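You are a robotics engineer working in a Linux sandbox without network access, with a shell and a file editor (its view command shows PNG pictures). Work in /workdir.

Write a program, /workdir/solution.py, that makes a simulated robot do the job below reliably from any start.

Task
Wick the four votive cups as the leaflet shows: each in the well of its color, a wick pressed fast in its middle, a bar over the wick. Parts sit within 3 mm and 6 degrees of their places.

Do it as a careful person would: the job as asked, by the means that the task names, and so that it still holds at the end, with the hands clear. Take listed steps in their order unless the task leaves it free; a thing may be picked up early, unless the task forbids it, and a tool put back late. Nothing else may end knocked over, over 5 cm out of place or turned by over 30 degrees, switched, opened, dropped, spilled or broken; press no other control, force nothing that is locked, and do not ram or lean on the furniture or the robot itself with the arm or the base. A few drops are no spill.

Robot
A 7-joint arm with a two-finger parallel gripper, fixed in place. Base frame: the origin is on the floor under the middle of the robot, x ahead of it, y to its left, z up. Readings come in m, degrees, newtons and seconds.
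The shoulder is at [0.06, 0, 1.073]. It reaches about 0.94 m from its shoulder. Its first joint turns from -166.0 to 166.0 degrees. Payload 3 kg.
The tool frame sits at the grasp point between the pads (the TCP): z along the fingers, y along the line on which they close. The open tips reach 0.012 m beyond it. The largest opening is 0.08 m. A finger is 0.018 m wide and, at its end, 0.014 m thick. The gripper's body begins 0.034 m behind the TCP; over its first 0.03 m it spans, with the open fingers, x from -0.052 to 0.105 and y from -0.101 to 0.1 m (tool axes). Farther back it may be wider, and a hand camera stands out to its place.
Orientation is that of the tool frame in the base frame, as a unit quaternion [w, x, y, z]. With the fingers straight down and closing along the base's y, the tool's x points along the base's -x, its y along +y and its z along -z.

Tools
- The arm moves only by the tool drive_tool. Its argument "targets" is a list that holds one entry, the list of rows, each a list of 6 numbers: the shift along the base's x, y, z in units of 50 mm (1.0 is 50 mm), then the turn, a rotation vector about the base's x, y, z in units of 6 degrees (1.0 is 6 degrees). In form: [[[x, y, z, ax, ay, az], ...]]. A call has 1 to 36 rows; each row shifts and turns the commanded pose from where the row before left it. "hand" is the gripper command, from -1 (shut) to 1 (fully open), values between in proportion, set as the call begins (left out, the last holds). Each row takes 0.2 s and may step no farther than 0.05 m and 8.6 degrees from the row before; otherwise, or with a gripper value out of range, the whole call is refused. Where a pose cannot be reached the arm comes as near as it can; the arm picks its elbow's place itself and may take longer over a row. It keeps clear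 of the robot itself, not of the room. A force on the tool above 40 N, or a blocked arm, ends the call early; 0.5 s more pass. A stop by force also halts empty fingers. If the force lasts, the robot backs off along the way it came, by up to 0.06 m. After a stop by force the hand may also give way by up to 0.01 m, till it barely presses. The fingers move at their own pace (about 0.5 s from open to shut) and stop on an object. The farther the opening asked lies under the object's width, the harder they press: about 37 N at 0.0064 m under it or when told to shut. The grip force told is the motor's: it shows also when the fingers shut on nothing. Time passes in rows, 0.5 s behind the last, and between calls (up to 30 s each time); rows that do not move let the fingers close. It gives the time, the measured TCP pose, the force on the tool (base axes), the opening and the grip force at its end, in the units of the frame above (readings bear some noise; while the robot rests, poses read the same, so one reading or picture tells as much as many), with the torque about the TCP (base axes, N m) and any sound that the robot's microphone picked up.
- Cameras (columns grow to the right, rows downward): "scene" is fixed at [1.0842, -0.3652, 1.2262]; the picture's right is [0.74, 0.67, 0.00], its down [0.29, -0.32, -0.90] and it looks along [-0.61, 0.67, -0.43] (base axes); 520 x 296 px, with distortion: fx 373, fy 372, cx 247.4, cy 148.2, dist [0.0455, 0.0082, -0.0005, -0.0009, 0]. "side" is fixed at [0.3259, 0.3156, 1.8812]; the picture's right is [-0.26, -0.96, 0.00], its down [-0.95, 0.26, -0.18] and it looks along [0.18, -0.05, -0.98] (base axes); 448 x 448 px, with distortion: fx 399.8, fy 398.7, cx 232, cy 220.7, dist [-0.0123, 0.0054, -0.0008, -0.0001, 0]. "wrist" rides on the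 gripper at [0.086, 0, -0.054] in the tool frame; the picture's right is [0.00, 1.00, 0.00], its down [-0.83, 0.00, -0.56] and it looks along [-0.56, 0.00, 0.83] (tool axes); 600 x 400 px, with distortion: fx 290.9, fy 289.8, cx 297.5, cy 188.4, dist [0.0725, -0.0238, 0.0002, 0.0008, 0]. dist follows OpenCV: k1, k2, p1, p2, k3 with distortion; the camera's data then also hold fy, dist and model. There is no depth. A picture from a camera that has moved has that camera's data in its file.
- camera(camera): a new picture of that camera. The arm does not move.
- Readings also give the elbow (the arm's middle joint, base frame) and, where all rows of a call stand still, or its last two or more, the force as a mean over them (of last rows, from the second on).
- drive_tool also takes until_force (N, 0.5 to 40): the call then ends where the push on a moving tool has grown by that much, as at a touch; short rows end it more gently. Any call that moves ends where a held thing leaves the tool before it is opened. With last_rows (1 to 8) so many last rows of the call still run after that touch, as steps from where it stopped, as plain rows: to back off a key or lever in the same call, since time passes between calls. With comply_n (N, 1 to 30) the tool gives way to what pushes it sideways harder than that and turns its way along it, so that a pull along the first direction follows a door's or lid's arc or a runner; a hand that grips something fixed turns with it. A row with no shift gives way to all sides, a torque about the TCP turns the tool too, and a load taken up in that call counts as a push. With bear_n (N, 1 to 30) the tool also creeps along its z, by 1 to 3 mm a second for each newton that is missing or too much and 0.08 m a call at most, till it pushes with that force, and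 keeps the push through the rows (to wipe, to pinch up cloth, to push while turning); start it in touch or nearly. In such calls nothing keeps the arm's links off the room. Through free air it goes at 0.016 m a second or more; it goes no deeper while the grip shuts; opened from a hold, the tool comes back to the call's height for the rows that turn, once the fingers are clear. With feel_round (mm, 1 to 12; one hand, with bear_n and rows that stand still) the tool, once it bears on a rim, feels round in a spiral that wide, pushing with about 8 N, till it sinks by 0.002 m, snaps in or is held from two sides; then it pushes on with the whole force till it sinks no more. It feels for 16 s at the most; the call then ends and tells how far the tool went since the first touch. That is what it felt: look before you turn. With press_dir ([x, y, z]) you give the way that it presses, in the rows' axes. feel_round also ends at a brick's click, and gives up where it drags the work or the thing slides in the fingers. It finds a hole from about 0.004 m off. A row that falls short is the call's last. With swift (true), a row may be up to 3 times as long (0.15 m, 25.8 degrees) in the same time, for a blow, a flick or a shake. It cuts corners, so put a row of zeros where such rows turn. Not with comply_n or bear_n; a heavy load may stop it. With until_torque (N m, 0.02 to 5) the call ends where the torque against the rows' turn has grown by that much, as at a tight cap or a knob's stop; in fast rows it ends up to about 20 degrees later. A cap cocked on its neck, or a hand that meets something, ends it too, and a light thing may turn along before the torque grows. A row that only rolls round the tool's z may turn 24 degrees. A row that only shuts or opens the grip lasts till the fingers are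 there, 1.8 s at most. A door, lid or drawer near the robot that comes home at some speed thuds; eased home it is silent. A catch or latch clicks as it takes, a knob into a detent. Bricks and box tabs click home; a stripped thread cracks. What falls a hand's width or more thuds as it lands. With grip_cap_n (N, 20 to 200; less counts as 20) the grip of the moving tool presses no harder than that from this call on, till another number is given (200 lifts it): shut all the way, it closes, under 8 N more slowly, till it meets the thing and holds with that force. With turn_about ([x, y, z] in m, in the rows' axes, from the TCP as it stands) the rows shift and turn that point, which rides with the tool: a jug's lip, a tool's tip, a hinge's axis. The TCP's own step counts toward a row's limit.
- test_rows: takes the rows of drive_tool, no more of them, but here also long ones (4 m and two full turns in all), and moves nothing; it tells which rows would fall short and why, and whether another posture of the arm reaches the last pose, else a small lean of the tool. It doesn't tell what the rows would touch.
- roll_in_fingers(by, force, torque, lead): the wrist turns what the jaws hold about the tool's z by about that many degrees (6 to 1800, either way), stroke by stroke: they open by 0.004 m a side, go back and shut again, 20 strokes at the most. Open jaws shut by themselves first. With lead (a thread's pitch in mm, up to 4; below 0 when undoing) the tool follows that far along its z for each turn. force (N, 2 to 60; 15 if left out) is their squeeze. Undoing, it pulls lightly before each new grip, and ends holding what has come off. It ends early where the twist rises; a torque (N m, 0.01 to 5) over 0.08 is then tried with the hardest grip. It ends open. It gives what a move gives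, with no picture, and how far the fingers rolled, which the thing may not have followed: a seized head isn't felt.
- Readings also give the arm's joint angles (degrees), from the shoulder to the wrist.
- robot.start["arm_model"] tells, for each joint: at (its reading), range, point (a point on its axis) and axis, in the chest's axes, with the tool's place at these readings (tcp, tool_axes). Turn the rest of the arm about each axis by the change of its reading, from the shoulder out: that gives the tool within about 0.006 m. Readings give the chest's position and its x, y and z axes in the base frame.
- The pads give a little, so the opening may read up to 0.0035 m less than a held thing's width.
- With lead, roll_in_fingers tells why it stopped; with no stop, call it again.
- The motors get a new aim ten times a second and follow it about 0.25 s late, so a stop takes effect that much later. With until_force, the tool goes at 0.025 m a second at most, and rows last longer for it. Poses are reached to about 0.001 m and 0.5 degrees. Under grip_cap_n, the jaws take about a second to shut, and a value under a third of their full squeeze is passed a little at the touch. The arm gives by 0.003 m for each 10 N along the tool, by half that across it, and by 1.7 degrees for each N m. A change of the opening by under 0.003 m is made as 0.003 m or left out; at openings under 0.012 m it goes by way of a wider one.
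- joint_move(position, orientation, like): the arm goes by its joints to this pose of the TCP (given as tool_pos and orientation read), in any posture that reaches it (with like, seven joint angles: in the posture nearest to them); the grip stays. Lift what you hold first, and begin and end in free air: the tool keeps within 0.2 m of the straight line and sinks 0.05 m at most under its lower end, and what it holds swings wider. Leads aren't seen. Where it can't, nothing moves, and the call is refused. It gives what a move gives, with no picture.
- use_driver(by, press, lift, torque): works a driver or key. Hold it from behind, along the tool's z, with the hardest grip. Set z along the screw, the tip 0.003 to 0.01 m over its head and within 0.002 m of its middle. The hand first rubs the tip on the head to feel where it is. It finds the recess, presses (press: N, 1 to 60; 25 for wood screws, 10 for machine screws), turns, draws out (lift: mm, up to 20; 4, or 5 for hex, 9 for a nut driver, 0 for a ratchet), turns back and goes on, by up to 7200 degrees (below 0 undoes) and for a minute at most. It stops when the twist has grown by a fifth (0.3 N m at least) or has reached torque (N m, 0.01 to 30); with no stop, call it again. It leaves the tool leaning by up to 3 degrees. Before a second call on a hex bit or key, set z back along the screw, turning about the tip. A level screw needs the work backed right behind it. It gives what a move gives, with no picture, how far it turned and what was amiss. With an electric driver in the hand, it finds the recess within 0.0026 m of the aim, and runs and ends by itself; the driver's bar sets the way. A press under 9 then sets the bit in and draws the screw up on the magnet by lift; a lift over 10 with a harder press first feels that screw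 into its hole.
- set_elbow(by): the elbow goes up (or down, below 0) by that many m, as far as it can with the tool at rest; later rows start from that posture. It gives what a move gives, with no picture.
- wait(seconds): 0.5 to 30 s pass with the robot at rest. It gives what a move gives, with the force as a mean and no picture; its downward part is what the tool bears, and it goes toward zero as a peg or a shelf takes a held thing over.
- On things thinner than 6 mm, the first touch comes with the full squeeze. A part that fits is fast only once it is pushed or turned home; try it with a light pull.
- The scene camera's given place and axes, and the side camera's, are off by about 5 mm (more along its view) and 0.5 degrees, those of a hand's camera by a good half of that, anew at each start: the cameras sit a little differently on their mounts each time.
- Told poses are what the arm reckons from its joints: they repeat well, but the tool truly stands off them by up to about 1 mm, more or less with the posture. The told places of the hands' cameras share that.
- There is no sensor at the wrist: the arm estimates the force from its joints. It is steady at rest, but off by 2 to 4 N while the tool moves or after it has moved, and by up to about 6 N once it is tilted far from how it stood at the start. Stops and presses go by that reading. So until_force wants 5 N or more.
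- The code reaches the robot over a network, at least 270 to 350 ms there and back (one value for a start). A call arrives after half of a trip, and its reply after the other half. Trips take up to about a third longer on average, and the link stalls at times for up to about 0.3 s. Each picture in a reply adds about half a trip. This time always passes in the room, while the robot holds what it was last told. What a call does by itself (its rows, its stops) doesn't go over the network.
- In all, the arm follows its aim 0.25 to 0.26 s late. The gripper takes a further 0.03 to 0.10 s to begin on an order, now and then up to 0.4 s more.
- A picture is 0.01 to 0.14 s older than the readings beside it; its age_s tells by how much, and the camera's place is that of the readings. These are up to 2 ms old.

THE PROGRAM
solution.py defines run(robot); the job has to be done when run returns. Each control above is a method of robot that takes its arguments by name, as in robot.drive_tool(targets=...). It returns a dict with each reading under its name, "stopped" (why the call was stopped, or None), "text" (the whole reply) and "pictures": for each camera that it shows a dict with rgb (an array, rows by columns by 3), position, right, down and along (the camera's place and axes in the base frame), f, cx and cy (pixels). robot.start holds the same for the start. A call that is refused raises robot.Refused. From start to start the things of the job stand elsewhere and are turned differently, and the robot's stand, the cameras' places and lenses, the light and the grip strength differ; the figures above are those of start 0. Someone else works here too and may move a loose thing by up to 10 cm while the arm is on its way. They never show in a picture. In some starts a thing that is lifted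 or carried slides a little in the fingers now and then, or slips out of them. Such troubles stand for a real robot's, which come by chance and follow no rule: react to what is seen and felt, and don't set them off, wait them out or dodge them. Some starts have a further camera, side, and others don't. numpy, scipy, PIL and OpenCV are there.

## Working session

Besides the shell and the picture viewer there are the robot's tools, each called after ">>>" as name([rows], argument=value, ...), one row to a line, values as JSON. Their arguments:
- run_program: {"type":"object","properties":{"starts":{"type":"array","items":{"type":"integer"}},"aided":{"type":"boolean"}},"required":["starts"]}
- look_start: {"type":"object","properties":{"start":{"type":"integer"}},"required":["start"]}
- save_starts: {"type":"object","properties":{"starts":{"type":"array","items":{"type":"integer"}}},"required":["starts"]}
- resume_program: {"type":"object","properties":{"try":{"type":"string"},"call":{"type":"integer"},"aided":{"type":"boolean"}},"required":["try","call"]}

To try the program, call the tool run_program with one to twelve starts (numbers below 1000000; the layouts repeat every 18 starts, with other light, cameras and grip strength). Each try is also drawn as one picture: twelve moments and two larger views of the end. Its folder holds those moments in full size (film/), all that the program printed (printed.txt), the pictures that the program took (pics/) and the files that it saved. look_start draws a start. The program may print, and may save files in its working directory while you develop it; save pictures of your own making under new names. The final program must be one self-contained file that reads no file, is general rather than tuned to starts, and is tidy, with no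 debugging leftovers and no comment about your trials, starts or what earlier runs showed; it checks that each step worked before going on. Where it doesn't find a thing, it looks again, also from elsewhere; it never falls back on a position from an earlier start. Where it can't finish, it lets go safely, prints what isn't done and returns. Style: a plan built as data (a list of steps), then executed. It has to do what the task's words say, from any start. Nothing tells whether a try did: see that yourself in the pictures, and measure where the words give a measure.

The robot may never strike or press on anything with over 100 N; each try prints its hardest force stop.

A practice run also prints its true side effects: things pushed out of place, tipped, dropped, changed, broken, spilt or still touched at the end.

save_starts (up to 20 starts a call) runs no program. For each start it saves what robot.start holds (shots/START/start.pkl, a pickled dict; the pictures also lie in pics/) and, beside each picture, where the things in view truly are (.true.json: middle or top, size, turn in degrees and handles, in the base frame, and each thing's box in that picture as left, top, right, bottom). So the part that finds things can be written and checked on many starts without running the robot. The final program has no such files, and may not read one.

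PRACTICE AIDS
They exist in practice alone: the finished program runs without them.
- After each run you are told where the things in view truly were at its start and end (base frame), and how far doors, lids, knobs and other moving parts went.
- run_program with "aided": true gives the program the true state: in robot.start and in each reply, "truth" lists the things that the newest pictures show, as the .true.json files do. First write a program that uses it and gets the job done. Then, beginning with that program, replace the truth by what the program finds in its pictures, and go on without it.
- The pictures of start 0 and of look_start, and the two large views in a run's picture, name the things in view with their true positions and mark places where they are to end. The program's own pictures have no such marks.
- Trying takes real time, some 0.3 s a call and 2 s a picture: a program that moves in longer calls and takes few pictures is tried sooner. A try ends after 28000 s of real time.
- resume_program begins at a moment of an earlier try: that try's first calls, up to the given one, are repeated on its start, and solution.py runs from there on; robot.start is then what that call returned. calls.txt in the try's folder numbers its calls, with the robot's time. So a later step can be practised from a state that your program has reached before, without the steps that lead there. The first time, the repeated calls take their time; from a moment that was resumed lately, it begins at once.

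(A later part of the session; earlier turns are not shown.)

```bash
cd /workdir && ls && ls dev && wc -l src/* && sed -n 1,330p src/b_job.py
```

```text
dev
pics
runs
shots
sol.py
solution.py
src
start0
a.png
a_vision_v1.py
a_vision_v2.py
a_vision_v3.py
a_vision_v4.py
a_vision_v5.py
aided.py
at.py
b.png
b_job_v1.py
b_job_v2.py
b_job_v3.py
b_job_v4.py
b_job_v5.py
base.py
build.sh
collect.py
crop.py
dl.sh
dl2.py
drop.py
ds.py
exp.py
exp10.py
exp11.py
exp2.py
exp3.py
exp4.py
exp5.py
exp6.py
exp7.py
exp8.py
exp9.py
fk.py
head.py
judge.py
m.py
m_scene.png
m_side.png
m_wrist.png
mont.py
mounts.pkl
o.png
plan.py
probe.py
stat.py
t1.py
t10.py
t11.py
t12.py
t13.py
t14.py
t15.py
t16.py
t17.py
t18.py
t19.py
t2.py
t20.py
t21.py
t22.py
t23.py
t24.py
t25.py
t3.py
t4.pkl
t4.py
t5.py
t6.py
t7.py
t8.py
t9.py
tr.py
u.py
vis.py
  628 src/a_vision.py
 1007 src/b_job.py
   83 src/z_debug.py
 1718 total


# ------------------------------------------------------------------------------------------------------------- the arm

CRUISE = 0.925
UPPER_ARM, FOREARM, FOREARM_KINK, FULL_STRETCH = 0.3266, 0.3928, 12, 0.712
WRIST_TURN, LEAST_BEND, WRIST_RADIUS = (-105, 195), 2, 0.065


class Setback(Exception):
    """A step went wrong, in a way that another attempt may mend."""


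def stance_at(place, heading, tilt=0.0):
    """Where and how the hand stands: x, y, z, the way that its camera side faces away from, its fingers' tilt."""
    return np.array([place[0], place[1], place[2], heading, tilt])


def tool_axes(stance):
    return turn([0, 0, stance[3]]) @ turn([0, -stance[4], 0]) @ np.diag([-1.0, 1, -1])


def backed_off(stance, distance):
    return stance_at(stance[:3] - distance * tool_axes(stance)[:, 2], *stance[3:])


def raised(stance, z):
    return stance_at([*stance[:2], max(z, stance[2])], *stance[3:])


def azimuth(place):
    return bearing(place[:3] - SHOULDER)


def around(radius, angle, z):
    return level(SHOULDER) + radius * unit(angle) + z * UP


def heading_at(place, heading):
    """The heading, counted the way round that the wrist can turn at this place."""
    return wrap(heading, azimuth(place) + np.mean(WRIST_TURN))


def wrist_of(stance):
    """The middle of the arm's wrist, and that of the forearm's cheek beside it."""
    fingers = tool_axes(stance)[:, 2]
    root = stance[:3] - 0.21 * fingers
    aside = np.cross(root - SHOULDER, fingers)
    aside /= np.linalg.norm(aside)
    return root - 0.088 * np.cross(fingers, aside) + np.outer([0, 0.07], aside)


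def reachable(stance):
    """Whether the arm gets there with its elbow up and its wrist bent the usual way."""
    wrist = wrist_of(stance)[0] - SHOULDER
    stretch = np.linalg.norm(wrist)
    if not (0.25 < stretch < FULL_STRETCH and WRIST_TURN[0] <= stance[3] - azimuth(stance) <= WRIST_TURN[1]):
        return False
    at_wrist = np.arccos((stretch ** 2 + FOREARM ** 2 - UPPER_ARM ** 2) / (2 * FOREARM * stretch))
    dip = np.degrees(at_wrist - np.arcsin(wrist[2] / stretch)) + FOREARM_KINK
    ahead, aside = stance[4] * unit(stance[3] - bearing(wrist))[:2]
    return 90 - dip - ahead + 0.4 * abs(aside) > LEAST_BEND


def sweep(start, goal, step=0.045):
    """Stances from start to goal, swinging round the robot."""
    ends = np.array([[apart(s, SHOULDER), azimuth(s), *s[2:]] for s in (start, goal)])
    change = ends[1] - ends[0]
    length = np.linalg.norm([change[0], np.radians(change[1]) * ends[:, 0].max(), change[2]])
    count = int(max(length / step, np.hypot(*change[3:]) / 7)) + 1
    return [stance_at(around(*values[:3]), *values[3:]) for values in np.linspace(*ends, count + 1)[1:]]


def hand_boxes(opening):
    """Middles and half sizes of boxes that enclose the hand, and its fingers unless the opening is None."""
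    boxes = [[(-0.052, -0.101, -0.064), (0.105, 0.101, -0.034)],
             [(-0.06, -0.101, -0.13), (0.11, 0.101, -0.064)],
             [(-0.07, -0.07, -0.27), (0.07, 0.07, -0.13)]]
    for side in () if opening is None else (-1, 1):
        gap = side * opening / 2
        boxes += [[(-0.009, gap, -0.007), (0.009, gap + side * 0.014, 0.012)],
                  [(-0.013, gap, -0.034), (0.013, gap + side * 0.026, -0.007)]]
    boxes = np.array(boxes)
    return boxes.mean(1), np.abs(boxes[:, 1] - boxes[:, 0]) / 2


def headroom(stance):
    """The gap between the hand's body and the table."""
    upward, (middles, halves) = tool_axes(stance)[2], hand_boxes(None)
    return stance[2] + (middles @ upward - halves @ np.abs(upward)).min() - TABLE


def clearance(stance, opening, points):
    """The least gap that the hand and the wrist leave to the points and to the table."""
    wrist, (middles, halves) = wrist_of(stance), hand_boxes(opening)
    local = (points - stance[:3]) @ tool_axes(stance)
    to_hand = np.linalg.norm(np.maximum(np.abs(local[:, None] - middles) - halves, 0), axis=-1)
    to_wrist = np.r_[np.linalg.norm(points[:, None] - wrist, axis=-1).ravel(), wrist[:, 2] - TABLE]
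    return float(min(to_hand.min(initial=1.0), to_wrist.min() - WRIST_RADIUS, headroom(stance)))


def least_height(stance, opening, load, points):
    """How high an upright hand has to be here to pass over the points, with its load given in the tool's frame."""
    middles, halves = hand_boxes(opening)
    lows, highs = np.r_[middles - halves, [load.min(0)]], np.r_[middles + halves, [load.max(0)]]
    local = ((points - stance[:3]) @ tool_axes(stance))[:, None, :2]
    under = np.all((local > lows[:, :2] - 0.025) & (local < highs[:, :2] + 0.025), axis=-1)
    return (np.where(under, points[:, 2:], PLATE_TOP).max(0) + highs[:, 2]).max() + 0.02


def facing(place, distance, heading, tilt):
    """The stance from which the camera looks straight at the place."""
    back = tool_axes([0, 0, 0, heading, tilt]) @ (CAMERA_PLACE + distance * CAMERA_AXES[:, 2])
    return stance_at(place[:3] - back, heading, tilt)


def alike(a, b):
    return apart(a, b) < 0.11 and abs(a[3] - b[3]) < 20 and abs(a[4] - b[4]) < 9


class Arm:
    def __init__(self, robot):
        self.robot, self.reading = robot, robot.start

    @property
    def place(self):
        return np.array(self.reading["tool_pos"])

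    @property
    def axes(self):
        return Rotation.from_quat(np.roll(self.reading["orientation"], -1)).as_matrix()

    @property
    def stance(self):
        heading, fingers = heading_at(self.place, bearing(self.axes[:, 1]) - 90), self.axes[:, 2]
        return stance_at(self.place, heading, np.degrees(np.arctan2(fingers @ unit(heading), -fingers[2])))

    @property
    def opening(self):
        return self.reading["opening"]

    @property
    def push(self):
        return self.reading["force"][2]

    def drive(self, moves, rest=1, opening=None, **options):
        """Run moves (shift, turn), then rest for some rows. Tells whether all of them ran."""
        rows = []
        for shift, twist in moves:
            count = int(max(np.linalg.norm(shift) / 0.049, np.linalg.norm(twist) / 8.5)) + 1
            rows += [(np.r_[shift / 0.05, twist / 6] / count).tolist()] * count
        rows += [[0.0] * 6] * rest
        if opening is not None:
            options["hand"] = float(opening / 0.04 - 1)
        for first in range(0, len(rows), 36):
            self.reading = self.robot.drive_tool(targets=[rows[first:first + 36]], **options)
            if self.reading["stopped"]:
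                return False
        return True

    def follow(self, stances, opening=None):
        """Go through the stances in free air. Tells whether the last one was reached."""
        places = [self.place] + [stance[:3] for stance in stances]
        axes = [self.axes] + [tool_axes(stance) for stance in stances]
        twists = [Rotation.from_matrix(b @ a.T).as_rotvec(degrees=True) for a, b in zip(axes, axes[1:])]
        self.drive(zip(np.diff(places, axis=0), twists), opening=opening)
        askew = np.degrees(Rotation.from_matrix(axes[-1] @ self.axes.T).magnitude())
        return np.linalg.norm(places[-1] - self.place) < 0.004 and askew < 2

    def shift(self, by, step=0.01, **options):
        count = int(np.linalg.norm(by) / step) + 1
        return self.drive([(by / count, np.zeros(3))] * count, **options)

    def ease(self, by):
        """Shift slowly and stop at a touch. Tells whether the way was free."""
        return self.shift(by, 0.003, until_force=6)

    def rise(self, z):
        if self.place[2] < z - 0.002:
            self.shift((z - self.place[2]) * UP, 0.02)

    def grip(self, opening, force=200):
        self.drive([], rest=3 if force == 200 else 7, opening=opening, grip_cap_n=force)

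    def feel_in(self, force, radius):
        self.drive([], rest=2, bear_n=force, feel_round=radius)

    @property
    def contorted(self):
        joints = self.reading["joint angles"]
        return abs(joints[2]) > 70 or abs(joints[4]) > 120

    def regroup(self):
        """Go up and, if the joints find a way, into the plain posture."""
        self.rise(1.0)
        for radius, z, swing in ((0.5, 1.05, 0), (0.45, 1.15, 0), (0.55, 1.1, -15), (0.55, 1.1, 15), (0.4, 1.05, -30)):
            angle = float(np.clip(azimuth(self.place), -120, 120)) + swing
            stance = stance_at(around(radius, angle, z), angle)
            orientation = np.roll(Rotation.from_matrix(tool_axes(stance)).as_quat(), 1)
            with contextlib.suppress(self.robot.Refused):
                self.reading = self.robot.joint_move(position=stance[:3].tolist(), orientation=orientation.tolist(),
                                                     like=[angle, 0, 0, 120, 0, 60, 0])
                return

    def picture(self):
        return self.robot.camera(camera="wrist")["pictures"]["wrist"]


# ------------------------------------------------------------------------------------------------------ taking a thing

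GRIP_HEIGHT = {"cup": -0.012, "wick": 0.067, "bar": 0.0055}
LOOK_DISTANCE, LAST_LOOK_DISTANCE = 0.1, 0.035
LEAST_GAP, EASY_GAP = 0.004, 0.014
# Where the fingers may hold a fallen part, and how far short of its next rest it may be let go.
HOLDS = {"cup": [(0, 0.003, -0.016)], "wick": [(0, 0, 0.045), (0, 0, 0.058)],
         "bar": [(0, 0.008, -0.001), (0, 0.013, -0.001)], "upturned bar": [(0, 0.004, -0.016)]}
MOST_SHORT = {"cup": 24, "wick": 16, "bar": 24}
JAWS = {"cup": (0.076, 2 * CUP_RADIUS), "wick": (0.026, WICK_WIDTH), "bar": (0.08, BAR_LENGTH)}


@dataclass
class Grip:
    """A way to take a part, at the point hold of its own frame.

    An apt grip gets the job on: an upright part can be placed with it, a fallen one be righted by tipping the hand.
    With any other grip the part is first set down where it lies handier. A skew grip turns a bar as it closes.
    """
    turned: float
    tilt: float
    hold: tuple
    opening: float
    width: float
    cost: float
    apt: bool = False
    tipping: float = 0
    skew: float = 0
    above: float = 0

    def stance(self, part):
        place = carry(self.hold, part.pose) + self.above * UP
        fingertips = np.abs(unit(self.tilt)) @ [0.012, 0.009, 0]
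        place[2] = max(place[2], part.floor + fingertips + 0.0012)
        return stance_at(place, heading_at(place, part.pose[3] + self.turned + self.skew), self.tilt)

    def release(self, part, spot, yaw):
        """The stance in which the part touches the table at the spot, and the part as it then comes to rest."""
        tipped = Part(part.kind, resting(part.kind, spot, TABLE, yaw, part.pose[4] - abs(self.tipping), part.pose[5]))
        lean = min(RESTING_LEANS[part.kind], key=lambda lean: abs(lean - tipped.pose[4]))
        place = carry((self.stance(part)[:3] - part.pose[:3]) @ axes_of(part.pose), tipped.pose)
        return (stance_at(place, heading_at(place, yaw + self.turned), self.tilt + self.tipping),
                Part(part.kind, resting(part.kind, spot, TABLE, yaw, lean), 0.9, part.colour, doubtful=not part.standing))


def upright_grips(kind):
    height = GRIP_HEIGHT[kind]
    if kind == "bar":
        tilts = (0, -10, 10, -20, 18, -25, 24, -30, -38, -44)
        grips = [Grip(side, tilt, (along, 0, height), 0.034 + 1.2e-5 * skew ** 2, BAR_WIDTH,
                      abs(tilt) + 1.5 * abs(skew) + 800 * abs(along), not (skew or tilt or along), skew=skew)
                 for side in (0, 180) for skew in (0, -10, 10, -20, 20, -30, 30, -40, 40, -50, 50) for tilt in tilts
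                 for along in (0, -0.012, 0.012, -0.024, 0.024)]
        return grips + [Grip(side, tilt, (0, 0, height), *JAWS[kind], 45 + abs(tilt))
                        for side in (90, 270) for tilt in tilts]
    tilts = (0, 10, -10, 20, -20, 30, -30) + (38, -38, 45, -45) * (kind == "wick")
    return [Grip(turned, tilt, (0, 0, height), *JAWS[kind], abs(tilt), tilt == 0)
            for turned in range(0, 360, 15) for tilt in tilts]


def righting_grips(kind, lean):
    """Grips that close along the axis about which the part has fallen over."""
    part, grips = Part(kind, resting(kind, UP, TABLE, 0, lean)), []
    holds, needed = (HOLDS["upturned bar"], 90) if lean == 180 else (HOLDS[kind], lean)
    for (turned, way), tilt, hold in itertools.product(((90, -1), (270, 1)), range(-48, 31, 6), holds):
        for short in range(0, min(MOST_SHORT[kind] + 1, needed), 4):
            grip = Grip(turned, tilt, hold, *JAWS[kind], 0, True, way * (needed - short))
            drop = max(LEAST_GAP + 0.001 - headroom(grip.release(part, UP, 0)[0]), 0)
            grip.cost = 2 * short + 4000 * drop + 0.2 * abs(tilt + grip.tipping)
            if drop < 0.012:
                grips.append(grip)
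    return grips


def moving_grips(kind):
    """Grips that only get a fallen part away from where it lies."""
    tilts, aboves = (0, 15, -15, 30, -30, 42, -42), (0, 0.004, 0.008)
    if kind == "bar":
        ways = [(turned, skew, (along, 0, MIDDLE[kind]), 0.04, BAR_WIDTH)
                for turned in (0, 180) for skew in (0, -20, 20) for along in (0, -0.012, 0.012, -0.024, 0.024)]
    else:
        ways = [(turned, skew, (0, 0, along), *JAWS[kind]) for turned in (90, 270) for skew in (0, -20, 20, -40, 40)
                for along in {"cup": (-0.016, -0.026), "wick": (0.045, 0.03, 0.058, 0.068)}[kind]]
    return [Grip(turned, tilt, hold, opening, width, 150 + abs(tilt) + abs(skew) + 3000 * above, skew=skew, above=above)
            for (turned, skew, hold, opening, width), tilt, above in itertools.product(ways, tilts, aboves)]


@functools.cache
def grips_for(kind, lean, pitched):
    if pitched:
        return moving_grips(kind)
    return righting_grips(kind, lean) + moving_grips(kind) if lean else upright_grips(kind)


def way_gap(stance, opening, part, obstacles):
    """The hand's least gap to other things while it comes to this stance at the part, or leaves it."""
    way = [backed_off(stance, distance) for distance in (0, 0.03, 0.06, LOOK_DISTANCE)] + [raised(stance, stance[2] + 0.03)]
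    if not all(map(reachable, way)) or clearance(stance, None, part.surface()) < LEAST_GAP:
        return 0.0
    near = obstacles[np.linalg.norm(obstacles - stance[:3], axis=1) < 0.42]
    return min(clearance(step, opening, near) for step in way)


def best_grip(part, obstacles, shunned=(), apt_only=False):
    """The handiest grip that keeps clear of the obstacles and is unlike the shunned stances, and its cost."""
    def effort(grip):
        heading = heading_at(part.pose, part.pose[3] + grip.turned + grip.skew)
        return grip.cost + 30 * (not grip.apt) + abs(heading - azimuth(part.pose)) / 30

    best = (None, np.inf)
    grips = [grip for grip in grips_for(part.kind, part.lean, part.pitched) if grip.apt or not apt_only]
    for grip in sorted(grips, key=effort):
        if effort(grip) >= best[1]:
            break
        stance = grip.stance(part)
        gap = way_gap(stance, grip.opening, part, obstacles)
        cost = effort(grip) + 6000 * max(EASY_GAP - gap, 0) + 200 * max(0.03 - gap, 0)
        cost += 200 * sum(alike(stance, other) for other in shunned)
        if gap >= LEAST_GAP and cost < best[1]:
            best = grip, cost
    return best
```

```bash
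cd /workdir && sed -n 330,700p src/b_job.py
```

```text
# ------------------------------------------------------------------------------------------------------------- the job

STANDING = {"cup": [0.003, 0.003, 0.0005, 0, 0.3, 0.3],
            "wick": [0.003, 0.003, 0.0003, 0, 0.5, 0.5],
            "bar": [0.003, 0.003, 0.0003, 3, 0, 0],
            "plate": [0.003, 0.003, 0.0003, 1, 0, 0]}
FREE = [0.003, 0.003, 0.003, 3, 2, 2]
SEATED = {"cup": [0.003, 0.003, 0.001, 0, 1, 1], "bar": [0.003, 0.003, 0.001, 3, 1, 1]}
HELD = {"cup": ("held cup", [0.003, 0.003, 0.003, 0, 2, 2], (0.003, 0.001, 0.007), (0,)),
        "wick": ("wick", [0.0007, 0.001, 0.005, 0, 0.5, 0.5], (0.001, 0.001, 0.012), (0,)),
        "bar": ("bar", FREE, (0.004, 0.001, 0.005), (0, -2.5, 2.5))}
GOOD_FIT = 0.4
RELEASE = {"cup": 0.066, "wick": 0.016, "bar": 0.023}
WICK_TIP = IN_PLACE["wick"] + WICK_HEIGHT
PRESS_FORCES = (1.2, 1.2, 2, 1.2, 2, 1.2, 3, 1.2, 2, 5)


def twin_of(seen, parts):
    return next((part for part in parts if part.kind == seen.kind and apart(part.middle, seen.middle) < 0.014), None)


class Job:
    def __init__(self, robot):
        self.arm = Arm(robot)
        self.mount = np.zeros(6)
        self.plate = self.leaflet = None
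        self.slots, self.loose, self.table_marks = {}, [], None
        self.placed, self.pressed = {colour: {} for colour in COLOURS}, set()
        self.held = self.held_grip = None
        self.mishap, self.dismissed, self.shunned = None, [], []

    # Knowing where things are

    def look(self):
        return View(self.arm.picture(), self.mount, self.arm.opening)

    def look_from(self, stance):
        self.travel(stance)
        return self.look()

    def fixtures(self):
        """The plate, the leaflet and whatever is in place on the plate."""
        return [part for part in (self.plate, self.leaflet) if part] + \
               [part for parts in self.placed.values() for part in parts.values()]

    def obstacles(self, but=None):
        """Points on all known things but this part and what it rests on."""
        points = np.concatenate([part.surface() for part in self.fixtures() + self.loose
                                 if but is None or part is self.plate or apart(part.middle, but.middle) > 0.01])
        return points if but is None else points[points[:, 2] > but.floor + 0.001]

    def on_plate(self, place, margin=0.0):
        local = (place - self.plate.pose[:3]) @ axes_of(self.plate.pose)
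        return bool(np.all(np.abs(local[:2]) < np.array([PLATE_LENGTH, PLATE_WIDTH]) / 2 + margin))

    def well(self, colour):
        return carry([self.slots[colour], WELL_ASIDE, 0], self.plate.pose)

    def still_loose(self, kind, colour=None):
        """How many parts of this kind should lie about."""
        unplaced = sum(kind not in self.placed[name] for name in ([colour] if colour else COLOURS))
        return unplaced - bool(self.held and (self.held.kind, self.held.colour) == (kind, colour))

    def known(self, kind, colour=None):
        return [part for part in self.loose if (part.kind, part.colour) == (kind, colour)]

    def missing(self):
        wanted = [("cup", colour) for colour in COLOURS] + [("wick", None), ("bar", None)]
        return [key for key in wanted
                if sum(not part.misses and part.score > 0.75 for part in self.known(*key)) < self.still_loose(*key)]

    def take_stock(self, view):
        """Bring the list of parts that stand on the table up to date with what the view shows."""
        standing = [part for part in self.loose if part.standing]
        view = view.without(*[part.surface() for part in self.loose if not part.standing])
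        off_plate = view.without(*[part.surface() for part in self.fixtures()])
        cups = [cup for cup in find_cups(view) if not self.on_plate(cup.middle, 0.02)]
        on_wood = off_plate.without(*[cup.surface() for cup in cups])
        sightings = cups + [part for part in find_wicks(view) + find_bars(view) if on_wood.shows(part.pose[:3])[0]]
        for part in standing:
            part.misses += bool((off_plate if part.kind == "cup" else on_wood).shows(part.surface()).all())
        for seen in sightings:
            seen.seen_from = float(np.linalg.norm(seen.pose[:3] - view.place))
            seen.doubtful, twin = self.mishap is not None, twin_of(seen, self.loose)
            if not twin and not twin_of(seen, self.dismissed):
                self.loose.append(seen)
            elif twin in standing:
                if seen.seen_from < twin.seen_from or apart(twin.pose, seen.pose) > 0.005:
                    seen.pose[3] = wrap(seen.pose[3], twin.pose[3], 180)
                    twin.pose, twin.seen_from = seen.pose, seen.seen_from
                if seen.score > twin.score:
                    twin.score, twin.colour = seen.score, seen.colour
                twin.misses = 0
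        for key in {(part.kind, part.colour) for part in self.loose}:
            surplus = sorted(self.known(*key), key=lambda part: (part.misses, -part.score))[self.still_loose(*key):]
            self.loose = [part for part in self.loose if not (part in surplus and part.misses)]

    def close_stances(self, place, distance):
        """Three stances round a place, from which it is seen at about that distance."""
        obstacles = self.obstacles()
        for more, tilt, twist in itertools.product((0, 0.04, 0.09), (-22, -10, 0, 15), (0, -45, 45, -90, 90)):
            middle = facing(place, distance + more, azimuth(place) + twist, tilt)
            stances = [middle + np.r_[0.05 * unit(middle[3] + side), 0, 0] for side in (0, 120, 240)]
            if all(reachable(stance) and clearance(stance, 0.08, obstacles) > 0.025 for stance in stances):
                return stances
        return []

    def examine(self, part):
        """Look closely from three sides at a doubtful part. Note how it truly rests, or else dismiss it."""
        views = [self.look_from(stance) for stance in self.close_stances(part.middle, 0.24)]
        self.loose = [other for other in self.loose if other is not part]
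        if views:
            strips = [seen for seen in find_strips(views[0], part.kind, part.colour) if apart(seen.middle, part.middle) < 0.03]
            floors = (TABLE, PLATE_TOP, SEATED_RIM)[:1 + self.on_plate(part.middle, 0.04) + self.on_plate(part.middle)]
            pose, quality = recognise(part.kind, views, [part] + strips[:1], floors)
            seen = Part(part.kind, pose, 0.9, part.colour)
            if quality > 0.55 and not twin_of(seen, self.fixtures()):
                self.loose = [other for other in self.loose if not twin_of(seen, [other])] + [seen]
                return
        self.dismissed.append(part)

    def clear_doubts(self, key):
        for part in self.known(*key):
            if part.doubtful and part.score > 0.75 and part in self.loose:
                self.examine(part)

    def look_for_fallen(self, view, key, near):
        """Examine the likeliest places in the view at which such a part may have come to lie."""
        def promise(seen):
            return seen.score - apart(seen.middle, near) / (1.5 if seen.kind == "cup" else 0.6)

        sure = [part for part in self.fixtures() + self.loose if part.score > 0.75 and not part.misses]
        view = view.without(*[part.surface() for part in sure if part is not self.plate])
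        strips = [seen for seen in find_strips(view, *key) if promise(seen) > 0.15 and not twin_of(seen, self.dismissed)]
        for seen in sorted(strips, key=promise, reverse=True)[:3]:
            if key in self.missing():
                self.examine(seen)

    def search(self, keys, near):
        """Look from more and more places, beginning near there, till none of these parts is missing."""
        angles = azimuth(self.plate.pose) + np.arange(-60, 61, 15)
        stances = [stance_at(around(radius, angle, z), angle, tilt) for angle in angles[np.abs(angles) < 135]
                   for radius, z, tilt in ((0.52, 1.05, -22), (0.64, 1.0, -8))]
        stances = [stance for stance in stances if clearance(stance, 0.08, self.leaflet.surface()) > 0.04]
        stances.sort(key=lambda stance: apart(stance, near))
        if self.mishap is not None:
            stances = self.close_stances(pose_at(near, TABLE), 0.3)[:2] + stances
        for stance in stances:
            if not set(keys).intersection(self.missing()):
                return
            view = self.look_from(stance)
            self.take_stock(view)
            for key in keys if self.mishap is not None else ():
                self.clear_doubts(key)
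                if key in self.missing():
                    self.look_for_fallen(view, key, near)
        self.mishap, self.dismissed = near if self.mishap is None else self.mishap, []

    def track_plate(self, view):
        """Measure the plate anew in this view, and move what stands on it along. Tells whether it was there."""
        view = view.without(*[part.surface() for parts in self.placed.values() for part in parts.values()])
        pose, quality = measure("plate", view, self.plate.pose, STANDING["plate"])
        if quality > 0.6:
            self.move_plate(pose)
        return quality > 0.6

    def move_plate(self, pose):
        for parts in self.placed.values():
            for part in parts.values():
                part.pose[:2] = carry((part.pose[:3] - self.plate.pose[:3]) @ axes_of(self.plate.pose), pose)[:2]
                part.pose[3] += wrap(pose[3] - self.plate.pose[3])
        self.plate.pose = pose

    def find_plate_again(self):
        middle = azimuth(self.plate.pose)
        for angle in middle + np.array([0, -15, 15, -30, 30]):
            view = self.look_from(stance_at(around(0.56, angle, 1.06), angle, -22))
            pose, score = find_plate(view)
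            if score > 0.3:
                self.move_plate(measure("plate", view, pose, STANDING["plate"])[0])
                return
        raise Setback("the plate is not to be seen")

    # Getting about

    def route(self, goal):
        """Stances that lead to the goal: up, across by a way that clears the leaflet, and down."""
        start, step = self.arm.stance, 0.022 if self.held else 0.045
        ends = raised(start, CRUISE), raised(goal, CRUISE)
        for radius in (None, 0.68, 0.62, 0.54, 0.46):
            inner = [stance_at(around(min(radius, apart(end, SHOULDER)), azimuth(end), end[2]), end[3])
                     for end in ends if radius]
            way = [ends[0], *inner, ends[1]]
            across = np.array([ends[0]] + [stance for a, b in zip(way, way[1:]) for stance in sweep(a, b, step)])
            if self.ready():
                across[:, 2] = self.carrying_heights(across, start[2], goal[2])
            gaps = [clearance(stance, 0.08, self.leaflet.surface()) if self.leaflet else 1 for stance in across]
            if min(gaps) > min(0.035, gaps[0] - 0.002, gaps[-1] - 0.002) and all(map(reachable, across[2:-1])):
                break
        return sweep(start, across[0], 0.65 * step) + list(across[1:]) + sweep(across[-1], goal, 0.55 * step)

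    def carrying_heights(self, way, first, last):
        """Heights along the way at which the held part just clears all things, so that it could not fall far."""
        load = (carry(SURFACES[self.held.kind], self.held_pose()) - self.arm.place) @ self.arm.axes
        obstacles = self.obstacles()
        needed = np.clip([least_height(stance, self.arm.opening, load, obstacles) for stance in way], min(first, last), CRUISE)
        needed[[0, -1]] = np.maximum(needed[[0, -1]], [first, last])
        steps = np.arange(len(way))
        return (needed - 0.015 * np.maximum(np.abs(steps - steps[:, None]) - 1, 0)).max(1)

    def travel(self, goal, opening=None):
        if self.arm.contorted and not self.held:
            self.arm.regroup()
        for _ in range(2):
            arrived = self.arm.follow(self.route(goal), opening)
            self.check_hold()
            if arrived:
                return
            self.arm.regroup()
        self.shunned.append(goal)
        raise Setback("the arm does not get where it should")

    def ready(self):
        """Whether a part is held in such a way that it can be placed."""
        return bool(self.held and self.held_grip.apt and not self.held_grip.tipping)

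    def check_hold(self):
        """Give up a part that has slipped out; over a well, it is taken to have fallen into it."""
        if self.held and self.arm.opening < self.held_grip.width / 4:
            kind = self.held.kind
            self.mishap, self.dismissed = self.arm.place, []
            for colour in COLOURS:
                if self.held and kind not in self.placed[colour] and apart(self.well(colour), self.arm.place) < 0.008:
                    self.let_go(colour)
            self.held = None
            raise Setback(f"the {kind} slipped out of the fingers")

    def held_pose(self):
        """Where the held part is if it has not slid."""
        stance = self.arm.stance
        yaw = stance[3] if self.held.kind == "bar" else 0
        return pose_at(stance, stance[2] - GRIP_HEIGHT[self.held.kind], yaw)

    def hidden(self):
        """The body that blocks the camera's sight, if one is held."""
        return [carry(SURFACES[self.held.kind] * 1.15, self.held_pose())] if self.held else []

    # Fetching a part

    def choose(self, kind, colour):
        self.clear_doubts((kind, colour))
        if (kind, colour) in self.missing():
            places = [part.pose for part in self.known(kind, colour) if part.misses] + [self.mishap, self.arm.place]
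            self.search([(kind, colour)], next(place for place in places if place is not None))
        options = [(part, *best_grip(part, self.obstacles(part), self.shunned)) for part in self.known(kind, colour)]
        options = [option for option in options if option[1]]
        if not options:
            raise Setback(f"there is no {kind} that the hand can get at")
        return min(options, key=lambda option: option[2] + 200 * (option[0].misses + max(0.8 - option[0].score, 0)))[:2]

    def confirm(self, part, view):
        """Measure a loose part closely. Tells whether it is still where it was."""
        in_front = [other.surface() for other in self.fixtures() + self.loose if other is not part
                    and other.kind == "cup" and apart(other.pose, view.place) < apart(part.pose, view.place) - 0.01]
        pose, quality = measure(part.kind, view.without(*in_front), part.pose, FALLEN if part.lean else STANDING[part.kind])
        if quality > GOOD_FIT:
            part.pose[[0, 1, 3]], part.seen_from = pose[[0, 1, 3]], float(np.linalg.norm(pose[:3] - view.place))
        return quality > GOOD_FIT

    def approach(self, part, grip):
        """Bring the open fingers round the part, looking on the way. Tells whether it is between them."""
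        self.travel(backed_off(grip.stance(part), LOOK_DISTANCE), grip.opening)
        view = self.look()
        self.take_stock(view)
        if part not in self.loose:
            return False
        if not self.confirm(part, view):
            part.misses, part.doubtful = part.misses + 1, self.mishap is not None
            if part.misses > 3:
                self.loose.remove(part)
            return False
        part.misses, part.score = 0, max(part.score, 0.8)
        if part.doubtful or way_gap(grip.stance(part), grip.opening, part, self.obstacles(part)) < LEAST_GAP:
            return False
        free = self.arm.follow(sweep(self.arm.stance, backed_off(grip.stance(part), LAST_LOOK_DISTANCE), 0.015))
        if free and self.confirm(part, self.look()):
            self.arm.shift(level(backed_off(grip.stance(part), LAST_LOOK_DISTANCE)[:3] - self.arm.place))
            free = self.arm.ease(grip.stance(part)[:3] - self.arm.place)
            if free and self.confirm(part, self.look()) and apart(grip.stance(part), self.arm.place) < 0.0025:
                return True
        if not free:
            self.shunned.append(grip.stance(part))
        part.doubtful = not part.standing
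        self.back_away(grip.stance(part))
        return False

    def back_away(self, stance):
        fingers = tool_axes(stance)[:, 2]
        self.arm.shift(((stance[:3] - self.arm.place) @ fingers - LOOK_DISTANCE) * fingers, 0.015)

    def pick_up(self, part, grip):
        """Close on the part and lift it. Tells whether it is held."""
        self.arm.grip(0)
        if not grip.width / 4 < self.arm.opening < grip.width + 0.003:
            self.arm.grip(grip.opening)
            self.back_away(grip.stance(part))
            return False
        self.loose.remove(part)
        self.held, self.held_grip = part, grip
        self.arm.shift(0.02 * UP, 0.007, rest=0)
        self.check_hold()
        return True

    def free_spot(self):
        """The stance that sets the held part down where it is easy to take again, and the part as it rests there."""
        part, grip, obstacles = self.held, self.held_grip, self.obstacles()
        table = Delaunay(np.r_[self.table_marks, self.plate.surface()][:, :2])
        spots = np.array([around(radius, angle, 0) for radius in np.arange(0.45, 0.73, 0.03) for angle in range(-30, 131, 3)])
        spots = [spot for spot in spots[table.find_simplex(spots[:, :2]) >= 0]
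                 if np.linalg.norm(obstacles[:, :2] - spot[:2], axis=1).min() > 0.06]
        efforts = [apart(spot, part.pose) + 3 * min(apart(spot, mark) for mark in self.table_marks) for spot in spots]
        choices = sorted(itertools.product(range(len(spots)), range(-150, 181, 30)),
                         key=lambda choice: efforts[choice[0]] + abs(choice[1]) / 300)
        for margin, (number, twist) in itertools.product((0.03, EASY_GAP), choices):
            spot = spots[number]
            stance, laid = grip.release(part, spot, part.pose[3] + azimuth(spot) - azimuth(part.pose) + twist)
            stance[2] += max(LEAST_GAP + 0.001 - headroom(stance), 0)
            unhindered = min(margin, clearance(stance, None, laid.surface()) - 0.001)
            if way_gap(stance, grip.opening, laid, obstacles) >= max(unhindered, LEAST_GAP) \
                    and not any(alike(stance, other) for other in self.shunned) \
                    and best_grip(laid, obstacles, apt_only=True)[1] < (90 if laid.lean else 6):
                return stance, laid
        return grip.stance(part), part

    def set_down(self):
        """Put the held part on a free place of the table, or else back where it was, and leave it there."""
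        stance, laid = self.free_spot()
        self.travel(raised(stance, stance[2] + 0.02))
        self.arm.ease(stance[:3] + 0.001 * UP - self.arm.place)
        self.held = None
        self.arm.grip(self.held_grip.opening)
        self.back_away(stance)
        self.loose.append(laid)

    def fetch(self, kind, colour=None):
        """End up holding such a part, ready to be placed."""
        for _ in range(12):
            if self.ready() and (self.held.kind, self.held.colour) == (kind, colour):
                return
            if self.held:
                self.set_down()
            part, grip = self.choose(kind, colour)
            if self.approach(part, grip):
                self.pick_up(part, grip)
        raise Setback(f"no {kind} could be picked up")

    # Working over a well

    def station(self, colour, z):
        """The hand's stance over a well, with its fingers closing along the plate."""
        well = self.well(colour)
        stances = [stance_at([*well[:2], 0.815], heading_at(well, self.plate.pose[3] + side)) for side in (-90, 90)]
        best = min(stances, key=lambda stance: abs(stance[3] - azimuth(well)) + 1000 * (not reachable(stance))
                   + 10000 * max(0.025 - clearance(stance, 0.03, self.leaflet.surface()), 0))
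        return raised(best, z)

    def bring(self, colour, z):
        """Carry the held part to its well from beside the plate, not over the other cups."""
        across = unit(self.plate.pose[3] + 90)
```

```bash
cd /workdir && sed -n 700,1007p src/b_job.py
```

```text
        across = unit(self.plate.pose[3] + 90)
        side = np.sign((self.arm.place - self.plate.pose[:3]) @ across)
        beside = self.station(colour, z) + np.r_[(0.1 * side - WELL_ASIDE) * across, 0, 0]
        if apart(self.arm.place, self.well(colour)) > 0.12 and reachable(beside) \
                and clearance(beside, 0.03, self.leaflet.surface()) > 0.035:
            self.travel(beside)
        self.hover(colour, z)

    def hover(self, colour, z):
        """Go over a well and make sure of the plate; gives the view from there."""
        for _ in range(3):
            view = self.look_from(self.station(colour, z))
            if not self.track_plate(view.without(*self.hidden())):
                self.find_plate_again()
            elif apart(self.well(colour), self.arm.place) < 0.004:
                return view
        raise Setback("the plate does not stay put")

    def measure_held(self, view):
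        """Where the held part truly is; it may have slid or swung in the fingers."""
        kind, spread, search, leans = HELD[self.held.kind]
        pose, quality = measure(kind, view, [self.held_pose() + [0, 0, 0, 0, 0, lean] for lean in leans], spread, search)
        if quality < GOOD_FIT:
            self.arm.rise(CRUISE)
            self.check_hold()
            kind = self.held.kind
            self.set_down()
            raise Setback(f"the {kind} does not sit right in the fingers")
        return pose

    def without_bar(self, colour, view):
        return view.without(*[part.surface() for part in self.placed[colour].values() if part.kind == "bar"])

    def measure_rim(self, colour, view):
        pose, quality = measure("rim", self.without_bar(colour, view), pose_at(self.well(colour), SEATED_RIM),
                                STANDING["cup"], (0.003, 0.003, 0))
        if quality < GOOD_FIT:
            raise Setback(f"the {colour} cup does not show in its well")
        return pose

    def line_up(self, miss_in, tolerance):
        """Get the held part upright and over its aim; miss_in(view, held pose) tells what is left to go."""
        for _ in range(5):
            view = self.look()
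            pose = self.measure_held(view)
            miss = level(miss_in(view.without(carry(SURFACES[self.held.kind], pose)), pose))
            righting = np.degrees(np.cross(axes_of(pose)[:, 2], UP))
            if self.held.kind != "wick" and np.linalg.norm(righting) > 1.3:
                self.arm.drive([(np.zeros(3), righting)])
                continue
            if np.linalg.norm(miss) > tolerance / 2:
                self.arm.shift(miss, 0.004)
            if np.linalg.norm(miss) < tolerance:
                break
        return pose

    def let_go(self, colour):
        part, self.held = self.held, None
        self.arm.grip(RELEASE[part.kind])
        part.pose = pose_at(self.well(colour), IN_PLACE[part.kind], self.arm.stance[3] * (part.kind == "bar"))
        self.placed[colour][part.kind] = part

    def stand_clear(self):
        self.arm.shift(0.03 * UP, 0.006, rest=0)

    def check_seat(self, kind, colour):
        """Make sure that a cup or a bar sits as it should; if not, it counts as loose again. Gives the view."""
        if self.held:
            self.set_down()
        part = self.placed[colour][kind]
        wanted = pose_at(self.well(colour), IN_PLACE[kind], wrap(self.plate.pose[3] + 90, part.pose[3], 180))
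        for z in (0.885, 0.87):
            view = self.hover(colour, z)
            wanted[:2] = self.well(colour)[:2]
            seen = view if kind == "bar" else self.without_bar(colour, view)
            pose, quality = measure(kind, seen, wanted, SEATED[kind], (0.003, 0.003, 0))
            off = np.abs(pose - wanted)
            if quality > GOOD_FIT and np.all(off < [0.0025, 0.0025, 0.003, 5, 3, 3]):
                return view
        del self.placed[colour][kind]
        twists = range(-40, 41, 4) if kind == "bar" else [0]
        pose, quality = measure(kind, seen, [wanted + [0, 0, 0.004, twist, 0, 0] for twist in twists], FREE, (0.012, 0.012, 0.005))
        self.mishap = self.well(colour)
        if quality > GOOD_FIT:
            self.loose.append(Part(kind, pose, 1.0, part.colour))
        raise Setback(f"the {kind} does not sit in its place")

    # The steps

    def survey(self):
        """Find the plate, the leaflet and the parts, and how the camera truly sits."""
        scene = self.arm.robot.start["pictures"]["scene"]
        eye, along = np.array(scene["position"]), np.array(scene["along"])
        middle = azimuth(eye + along * (TABLE - eye[2]) / along[2])
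        views, angles = [], []

        def look_round(wanted):
            wanted = [angle for angle in np.clip(wanted, -125, 125) if all(abs(angle - done) > 9 for done in angles)]
            while wanted:
                angle = min(wanted[0], wanted[-1], key=lambda end: abs(end - azimuth(self.arm.place)))
                wanted = [other for other in wanted if abs(other - angle) > 9]
                views.append(self.look_from(stance_at(around(0.56, angle, 1.06), angle, -22)))
                angles.append(angle)

        for width in (20, 50, 110):
            look_round(middle + np.arange(-width, width + 1, 20))
            plate, score = max(map(find_plate, views), key=lambda found: found[1])
            if score > 0.45:
                break
        else:
            raise Setback("the plate is not to be seen")
        look_round(azimuth(plate) + np.arange(-45, 46, 18))
        leaflet, score = find_leaflet(views, plate)
        if score < 0.5:
            raise Setback("the leaflet is not to be seen")
        self.plate, self.leaflet = Part("plate", plate), Part("leaflet", leaflet)

        views += [self.look_from(self.plate_view(twist)) for twist in (175, 90, 0, -90)]
        whole = [view for view in views if view.shows(posed(PLATE_EDGES, plate)[0]).mean() > 0.5]
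        self.mount, self.plate.pose, quality = calibrate(whole, plate)
        for view in views:
            view.remount(self.mount)
        self.slots = read_labels(views, self.plate.pose)
        if quality < 0.7 or len(self.slots) < len(COLOURS):
            raise Setback("the plate's wells and labels cannot be made out")
        self.leaflet.pose = fit(lambda pose: [(view, posed(LEAFLET_EDGES, pose), 0) for view in views], leaflet,
                                [0.006, 0.006, 0, 1, 0, 0], (7, 5, 4, 3, 2, 2))[0] - np.r_[0.004 * unit(leaflet[3] + 90), 0, 0, 0]
        for view in views:
            self.take_stock(view)
        self.search(self.missing(), self.arm.place)
        self.table_marks = np.array([part.pose[:3] for part in self.loose if part.score > 0.75])

    def plate_view(self, twist):
        """A stance that shows the plate to a hand turned by so much from straight out."""
        outward = azimuth(self.plate.pose)
        for inward in np.arange(0.04, 0.3, 0.02):
            for tilt in (-34, -20, -10, 0) if twist > 135 else (-20, -10, 0):
                stance = raised(facing(self.plate.pose[:3] - inward * unit(outward), 0.26, outward + twist, tilt), 0.93)
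                if reachable(stance) and clearance(stance, 0.08, self.leaflet.surface()) > 0.04:
                    return stance
        raise Setback("there is no room to look at the plate")

    def seat_cup(self, colour):
        def miss_in(view, cup):
            self.track_plate(view)
            return self.well(colour) - carry([0, 0, -CUP_HEIGHT], cup)

        if "cup" not in self.placed[colour]:
            self.fetch("cup", colour)
            self.bring(colour, 0.865)
            self.arm.shift(self.well(colour) + (0.014 + CUP_HEIGHT + GRIP_HEIGHT["cup"]) * UP - self.arm.place, 0.015)
            self.check_hold()
            cup = self.line_up(miss_in, 0.0008)
            seated = self.arm.place[2] + SEATED_RIM - cup[2]
            self.arm.ease((seated - 0.001 - self.arm.place[2]) * UP)
            if self.arm.place[2] > seated + 0.003:
                self.arm.feel_in(10, 4)
            self.check_hold()
            if self.arm.place[2] > seated + 0.003:
                raise Setback("the cup does not go into its well")
            self.let_go(colour)
            self.stand_clear()
        self.check_seat("cup", colour)

    def fix_wick(self, colour):
        if "wick" not in self.placed[colour]:
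            self.fetch("wick")
            self.bring(colour, 0.89)
            wick = self.line_up(lambda view, wick: self.measure_rim(colour, view)[:3] - wick[:3], 0.0012)
            self.arm.shift((IN_PLACE["wick"] + 0.016 - wick[2]) * UP, 0.01)
            self.arm.ease(-0.013 * UP)
            self.let_go(colour)
            self.stand_clear()
        self.make_fast(colour, PRESS_FORCES)
        self.pressed.add(colour)

    def make_fast(self, colour, forces):
        """Press the standing wick with one force after another, till it stands a light pull."""
        if self.held:
            self.set_down()
        self.hover(colour, 0.885)
        offset = self.wick_offset(colour)
        self.arm.shift(self.station(colour, 0.86)[:3] - self.arm.place, 0.02, opening=RELEASE["wick"])
        tip = level(self.measure_rim(colour, self.look())[:3] + offset) + WICK_TIP * UP
        fast = any(self.press_and_pull(colour, tip, force) for force in forces)
        self.stand_clear()
        if not fast:
            raise Setback("the wick does not stand a light pull")

    def press_and_pull(self, colour, tip, force):
        """Pinch the wick's tip, press, lift a little and let go. Tells whether the cup came along.

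        A wick that comes up alone is drawn well off the cup's floor, so that the next press starts afresh.
        """
        self.arm.shift(tip + 0.007 * UP - self.arm.place, 0.005, rest=2)
        self.arm.grip(0, 20)
        if self.arm.opening < WICK_WIDTH / 4:
            raise Setback("the wick is not between the fingers")
        before, height, idle = self.without_bar(colour, self.look()), self.arm.place[2], self.arm.push
        for _ in range(10):
            if self.arm.push - idle >= force:
                break
            self.arm.shift(-0.0005 * UP, rest=2)
        self.arm.shift((height + 0.004 - self.arm.place[2]) * UP)
        fast = has_risen(self.measure_rim(colour, before), before, self.without_bar(colour, self.look()))
        if not fast:
            self.arm.shift(0.01 * UP)
            self.arm.shift((height + 0.0015 - self.arm.place[2]) * UP, 0.004)
        self.arm.grip(RELEASE["wick"])
        return fast

    def wick_offset(self, colour):
        """Where the standing wick's upper end is, from its cup's middle, as seen from either side."""
        station, views, rims = self.station(colour, 0.872), [], []
        for side in (-1, 1):
            self.arm.shift(station[:3] + side * 0.04 * unit(station[3] + 90) - self.arm.place, 0.02)
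            views.append(self.look().without(*self.hidden()))
            rims.append(self.measure_rim(colour, views[-1]))

        def model(offset):
            foot = (IN_PLACE["wick"] - SEATED_RIM) * UP
            rod = ROD_END if "bar" in self.placed[colour] else ROD
            return [(view, posed(rod, np.r_[rim[:3] + foot, 0, 0, 0] + offset), WICK_WIDTH) for view, rim in zip(views, rims)]

        offset, quality = fit(model, np.zeros(6), [0.001, 0.001, 0, 0, 1.5, 1.5], (6, 4, 3, 2, 1.5, 1.5))
        if quality < GOOD_FIT:
            raise Setback(f"no wick stands upright in the {colour} cup")
        return level(carry([0, 0, WICK_HEIGHT - 0.015], offset))

    def lay_bar(self, colour):
        if "bar" not in self.placed[colour]:
            if colour not in self.pressed:
                self.fix_wick(colour)
            self.fetch("bar")
            self.bring(colour, 0.885)
            offset = self.wick_offset(colour)
            self.arm.shift(self.station(colour, 0.872)[:3] - self.arm.place, 0.02, rest=0)
            self.arm.shift(-0.011 * UP, 0.006)
            self.check_hold()
            bar = self.line_up(lambda view, bar: self.measure_rim(colour, view)[:3] + offset - carry([0, 0, -0.007], bar), 0.0005)
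            seated = self.arm.place[2] + IN_PLACE["bar"] - bar[2]
            self.arm.ease((seated - self.arm.place[2]) * UP)
            self.check_hold()
            if self.arm.place[2] > seated + 0.002:
                self.pressed.discard(colour)
                raise Setback("the bar does not go down onto the cup")
            self.let_go(colour)
            self.stand_clear()
        view = self.check_seat("bar", colour)
        if fit(lambda pose: [(view, posed(ROD_END, pose), WICK_WIDTH)], self.placed[colour]["wick"].pose,
               [0.001, 0.001, 0, 0, 0, 0])[1] < GOOD_FIT:
            raise Setback("the wick does not show above the bar")

    def review(self, colour):
        """Make sure that the wick is still fast under its bar, and that bar and cup still sit as they should."""
        self.lay_bar(colour)
        self.make_fast(colour, (0, *PRESS_FORCES))
        self.check_seat("bar", colour)
        self.check_seat("cup", colour)

    def withdraw(self):
        if self.held:
            self.set_down()
        self.arm.rise(CRUISE)
        angle = azimuth(self.arm.place)
        self.travel(stance_at(around(0.5, angle, 1.05), angle, -10), 0.08)

    def break_off(self):
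        """After a setback: let go of anything that is not being carried, and get clear."""
        if not self.held and self.arm.opening < RELEASE["wick"] / 2:
            self.arm.grip(RELEASE["bar"])
        self.arm.rise(CRUISE)


# ------------------------------------------------------------------------------------------------------------ the plan

@dataclass
class Step:
    name: str
    action: object
    arguments: tuple = ()
    needs: tuple = ()


PLAN = [
    Step("survey of the table", Job.survey),
    *[Step(f"{c} cup", Job.seat_cup, (c,), ("survey of the table",)) for c in COLOURS],
    *[Step(f"wick in the {c} cup", Job.fix_wick, (c,), (f"{c} cup",)) for c in COLOURS],
    *[Step(f"bar on the {c} cup", Job.lay_bar, (c,), (f"wick in the {c} cup",)) for c in COLOURS],
    *[Step(f"last look at the {c} cup", Job.review, (c,), (f"bar on the {c} cup",)) for c in COLOURS[::-1]],
    Step("withdrawal of the hand", Job.withdraw),
]
ATTEMPTS = 4


def run(robot):
    job, done = Job(robot), set()
    for step in PLAN:
        for _ in range(ATTEMPTS * done.issuperset(step.needs)):
            try:
                step.action(job, *step.arguments)
                done.add(step.name)
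                break
            except (Setback, robot.Refused) as setback:
                print(f"{step.name}: {setback}")
                job.break_off()
    undone = [step.name for step in PLAN if step.name not in done]
    print("Not done: " + ", ".join(undone) if undone else "All four cups are wicked.")
```

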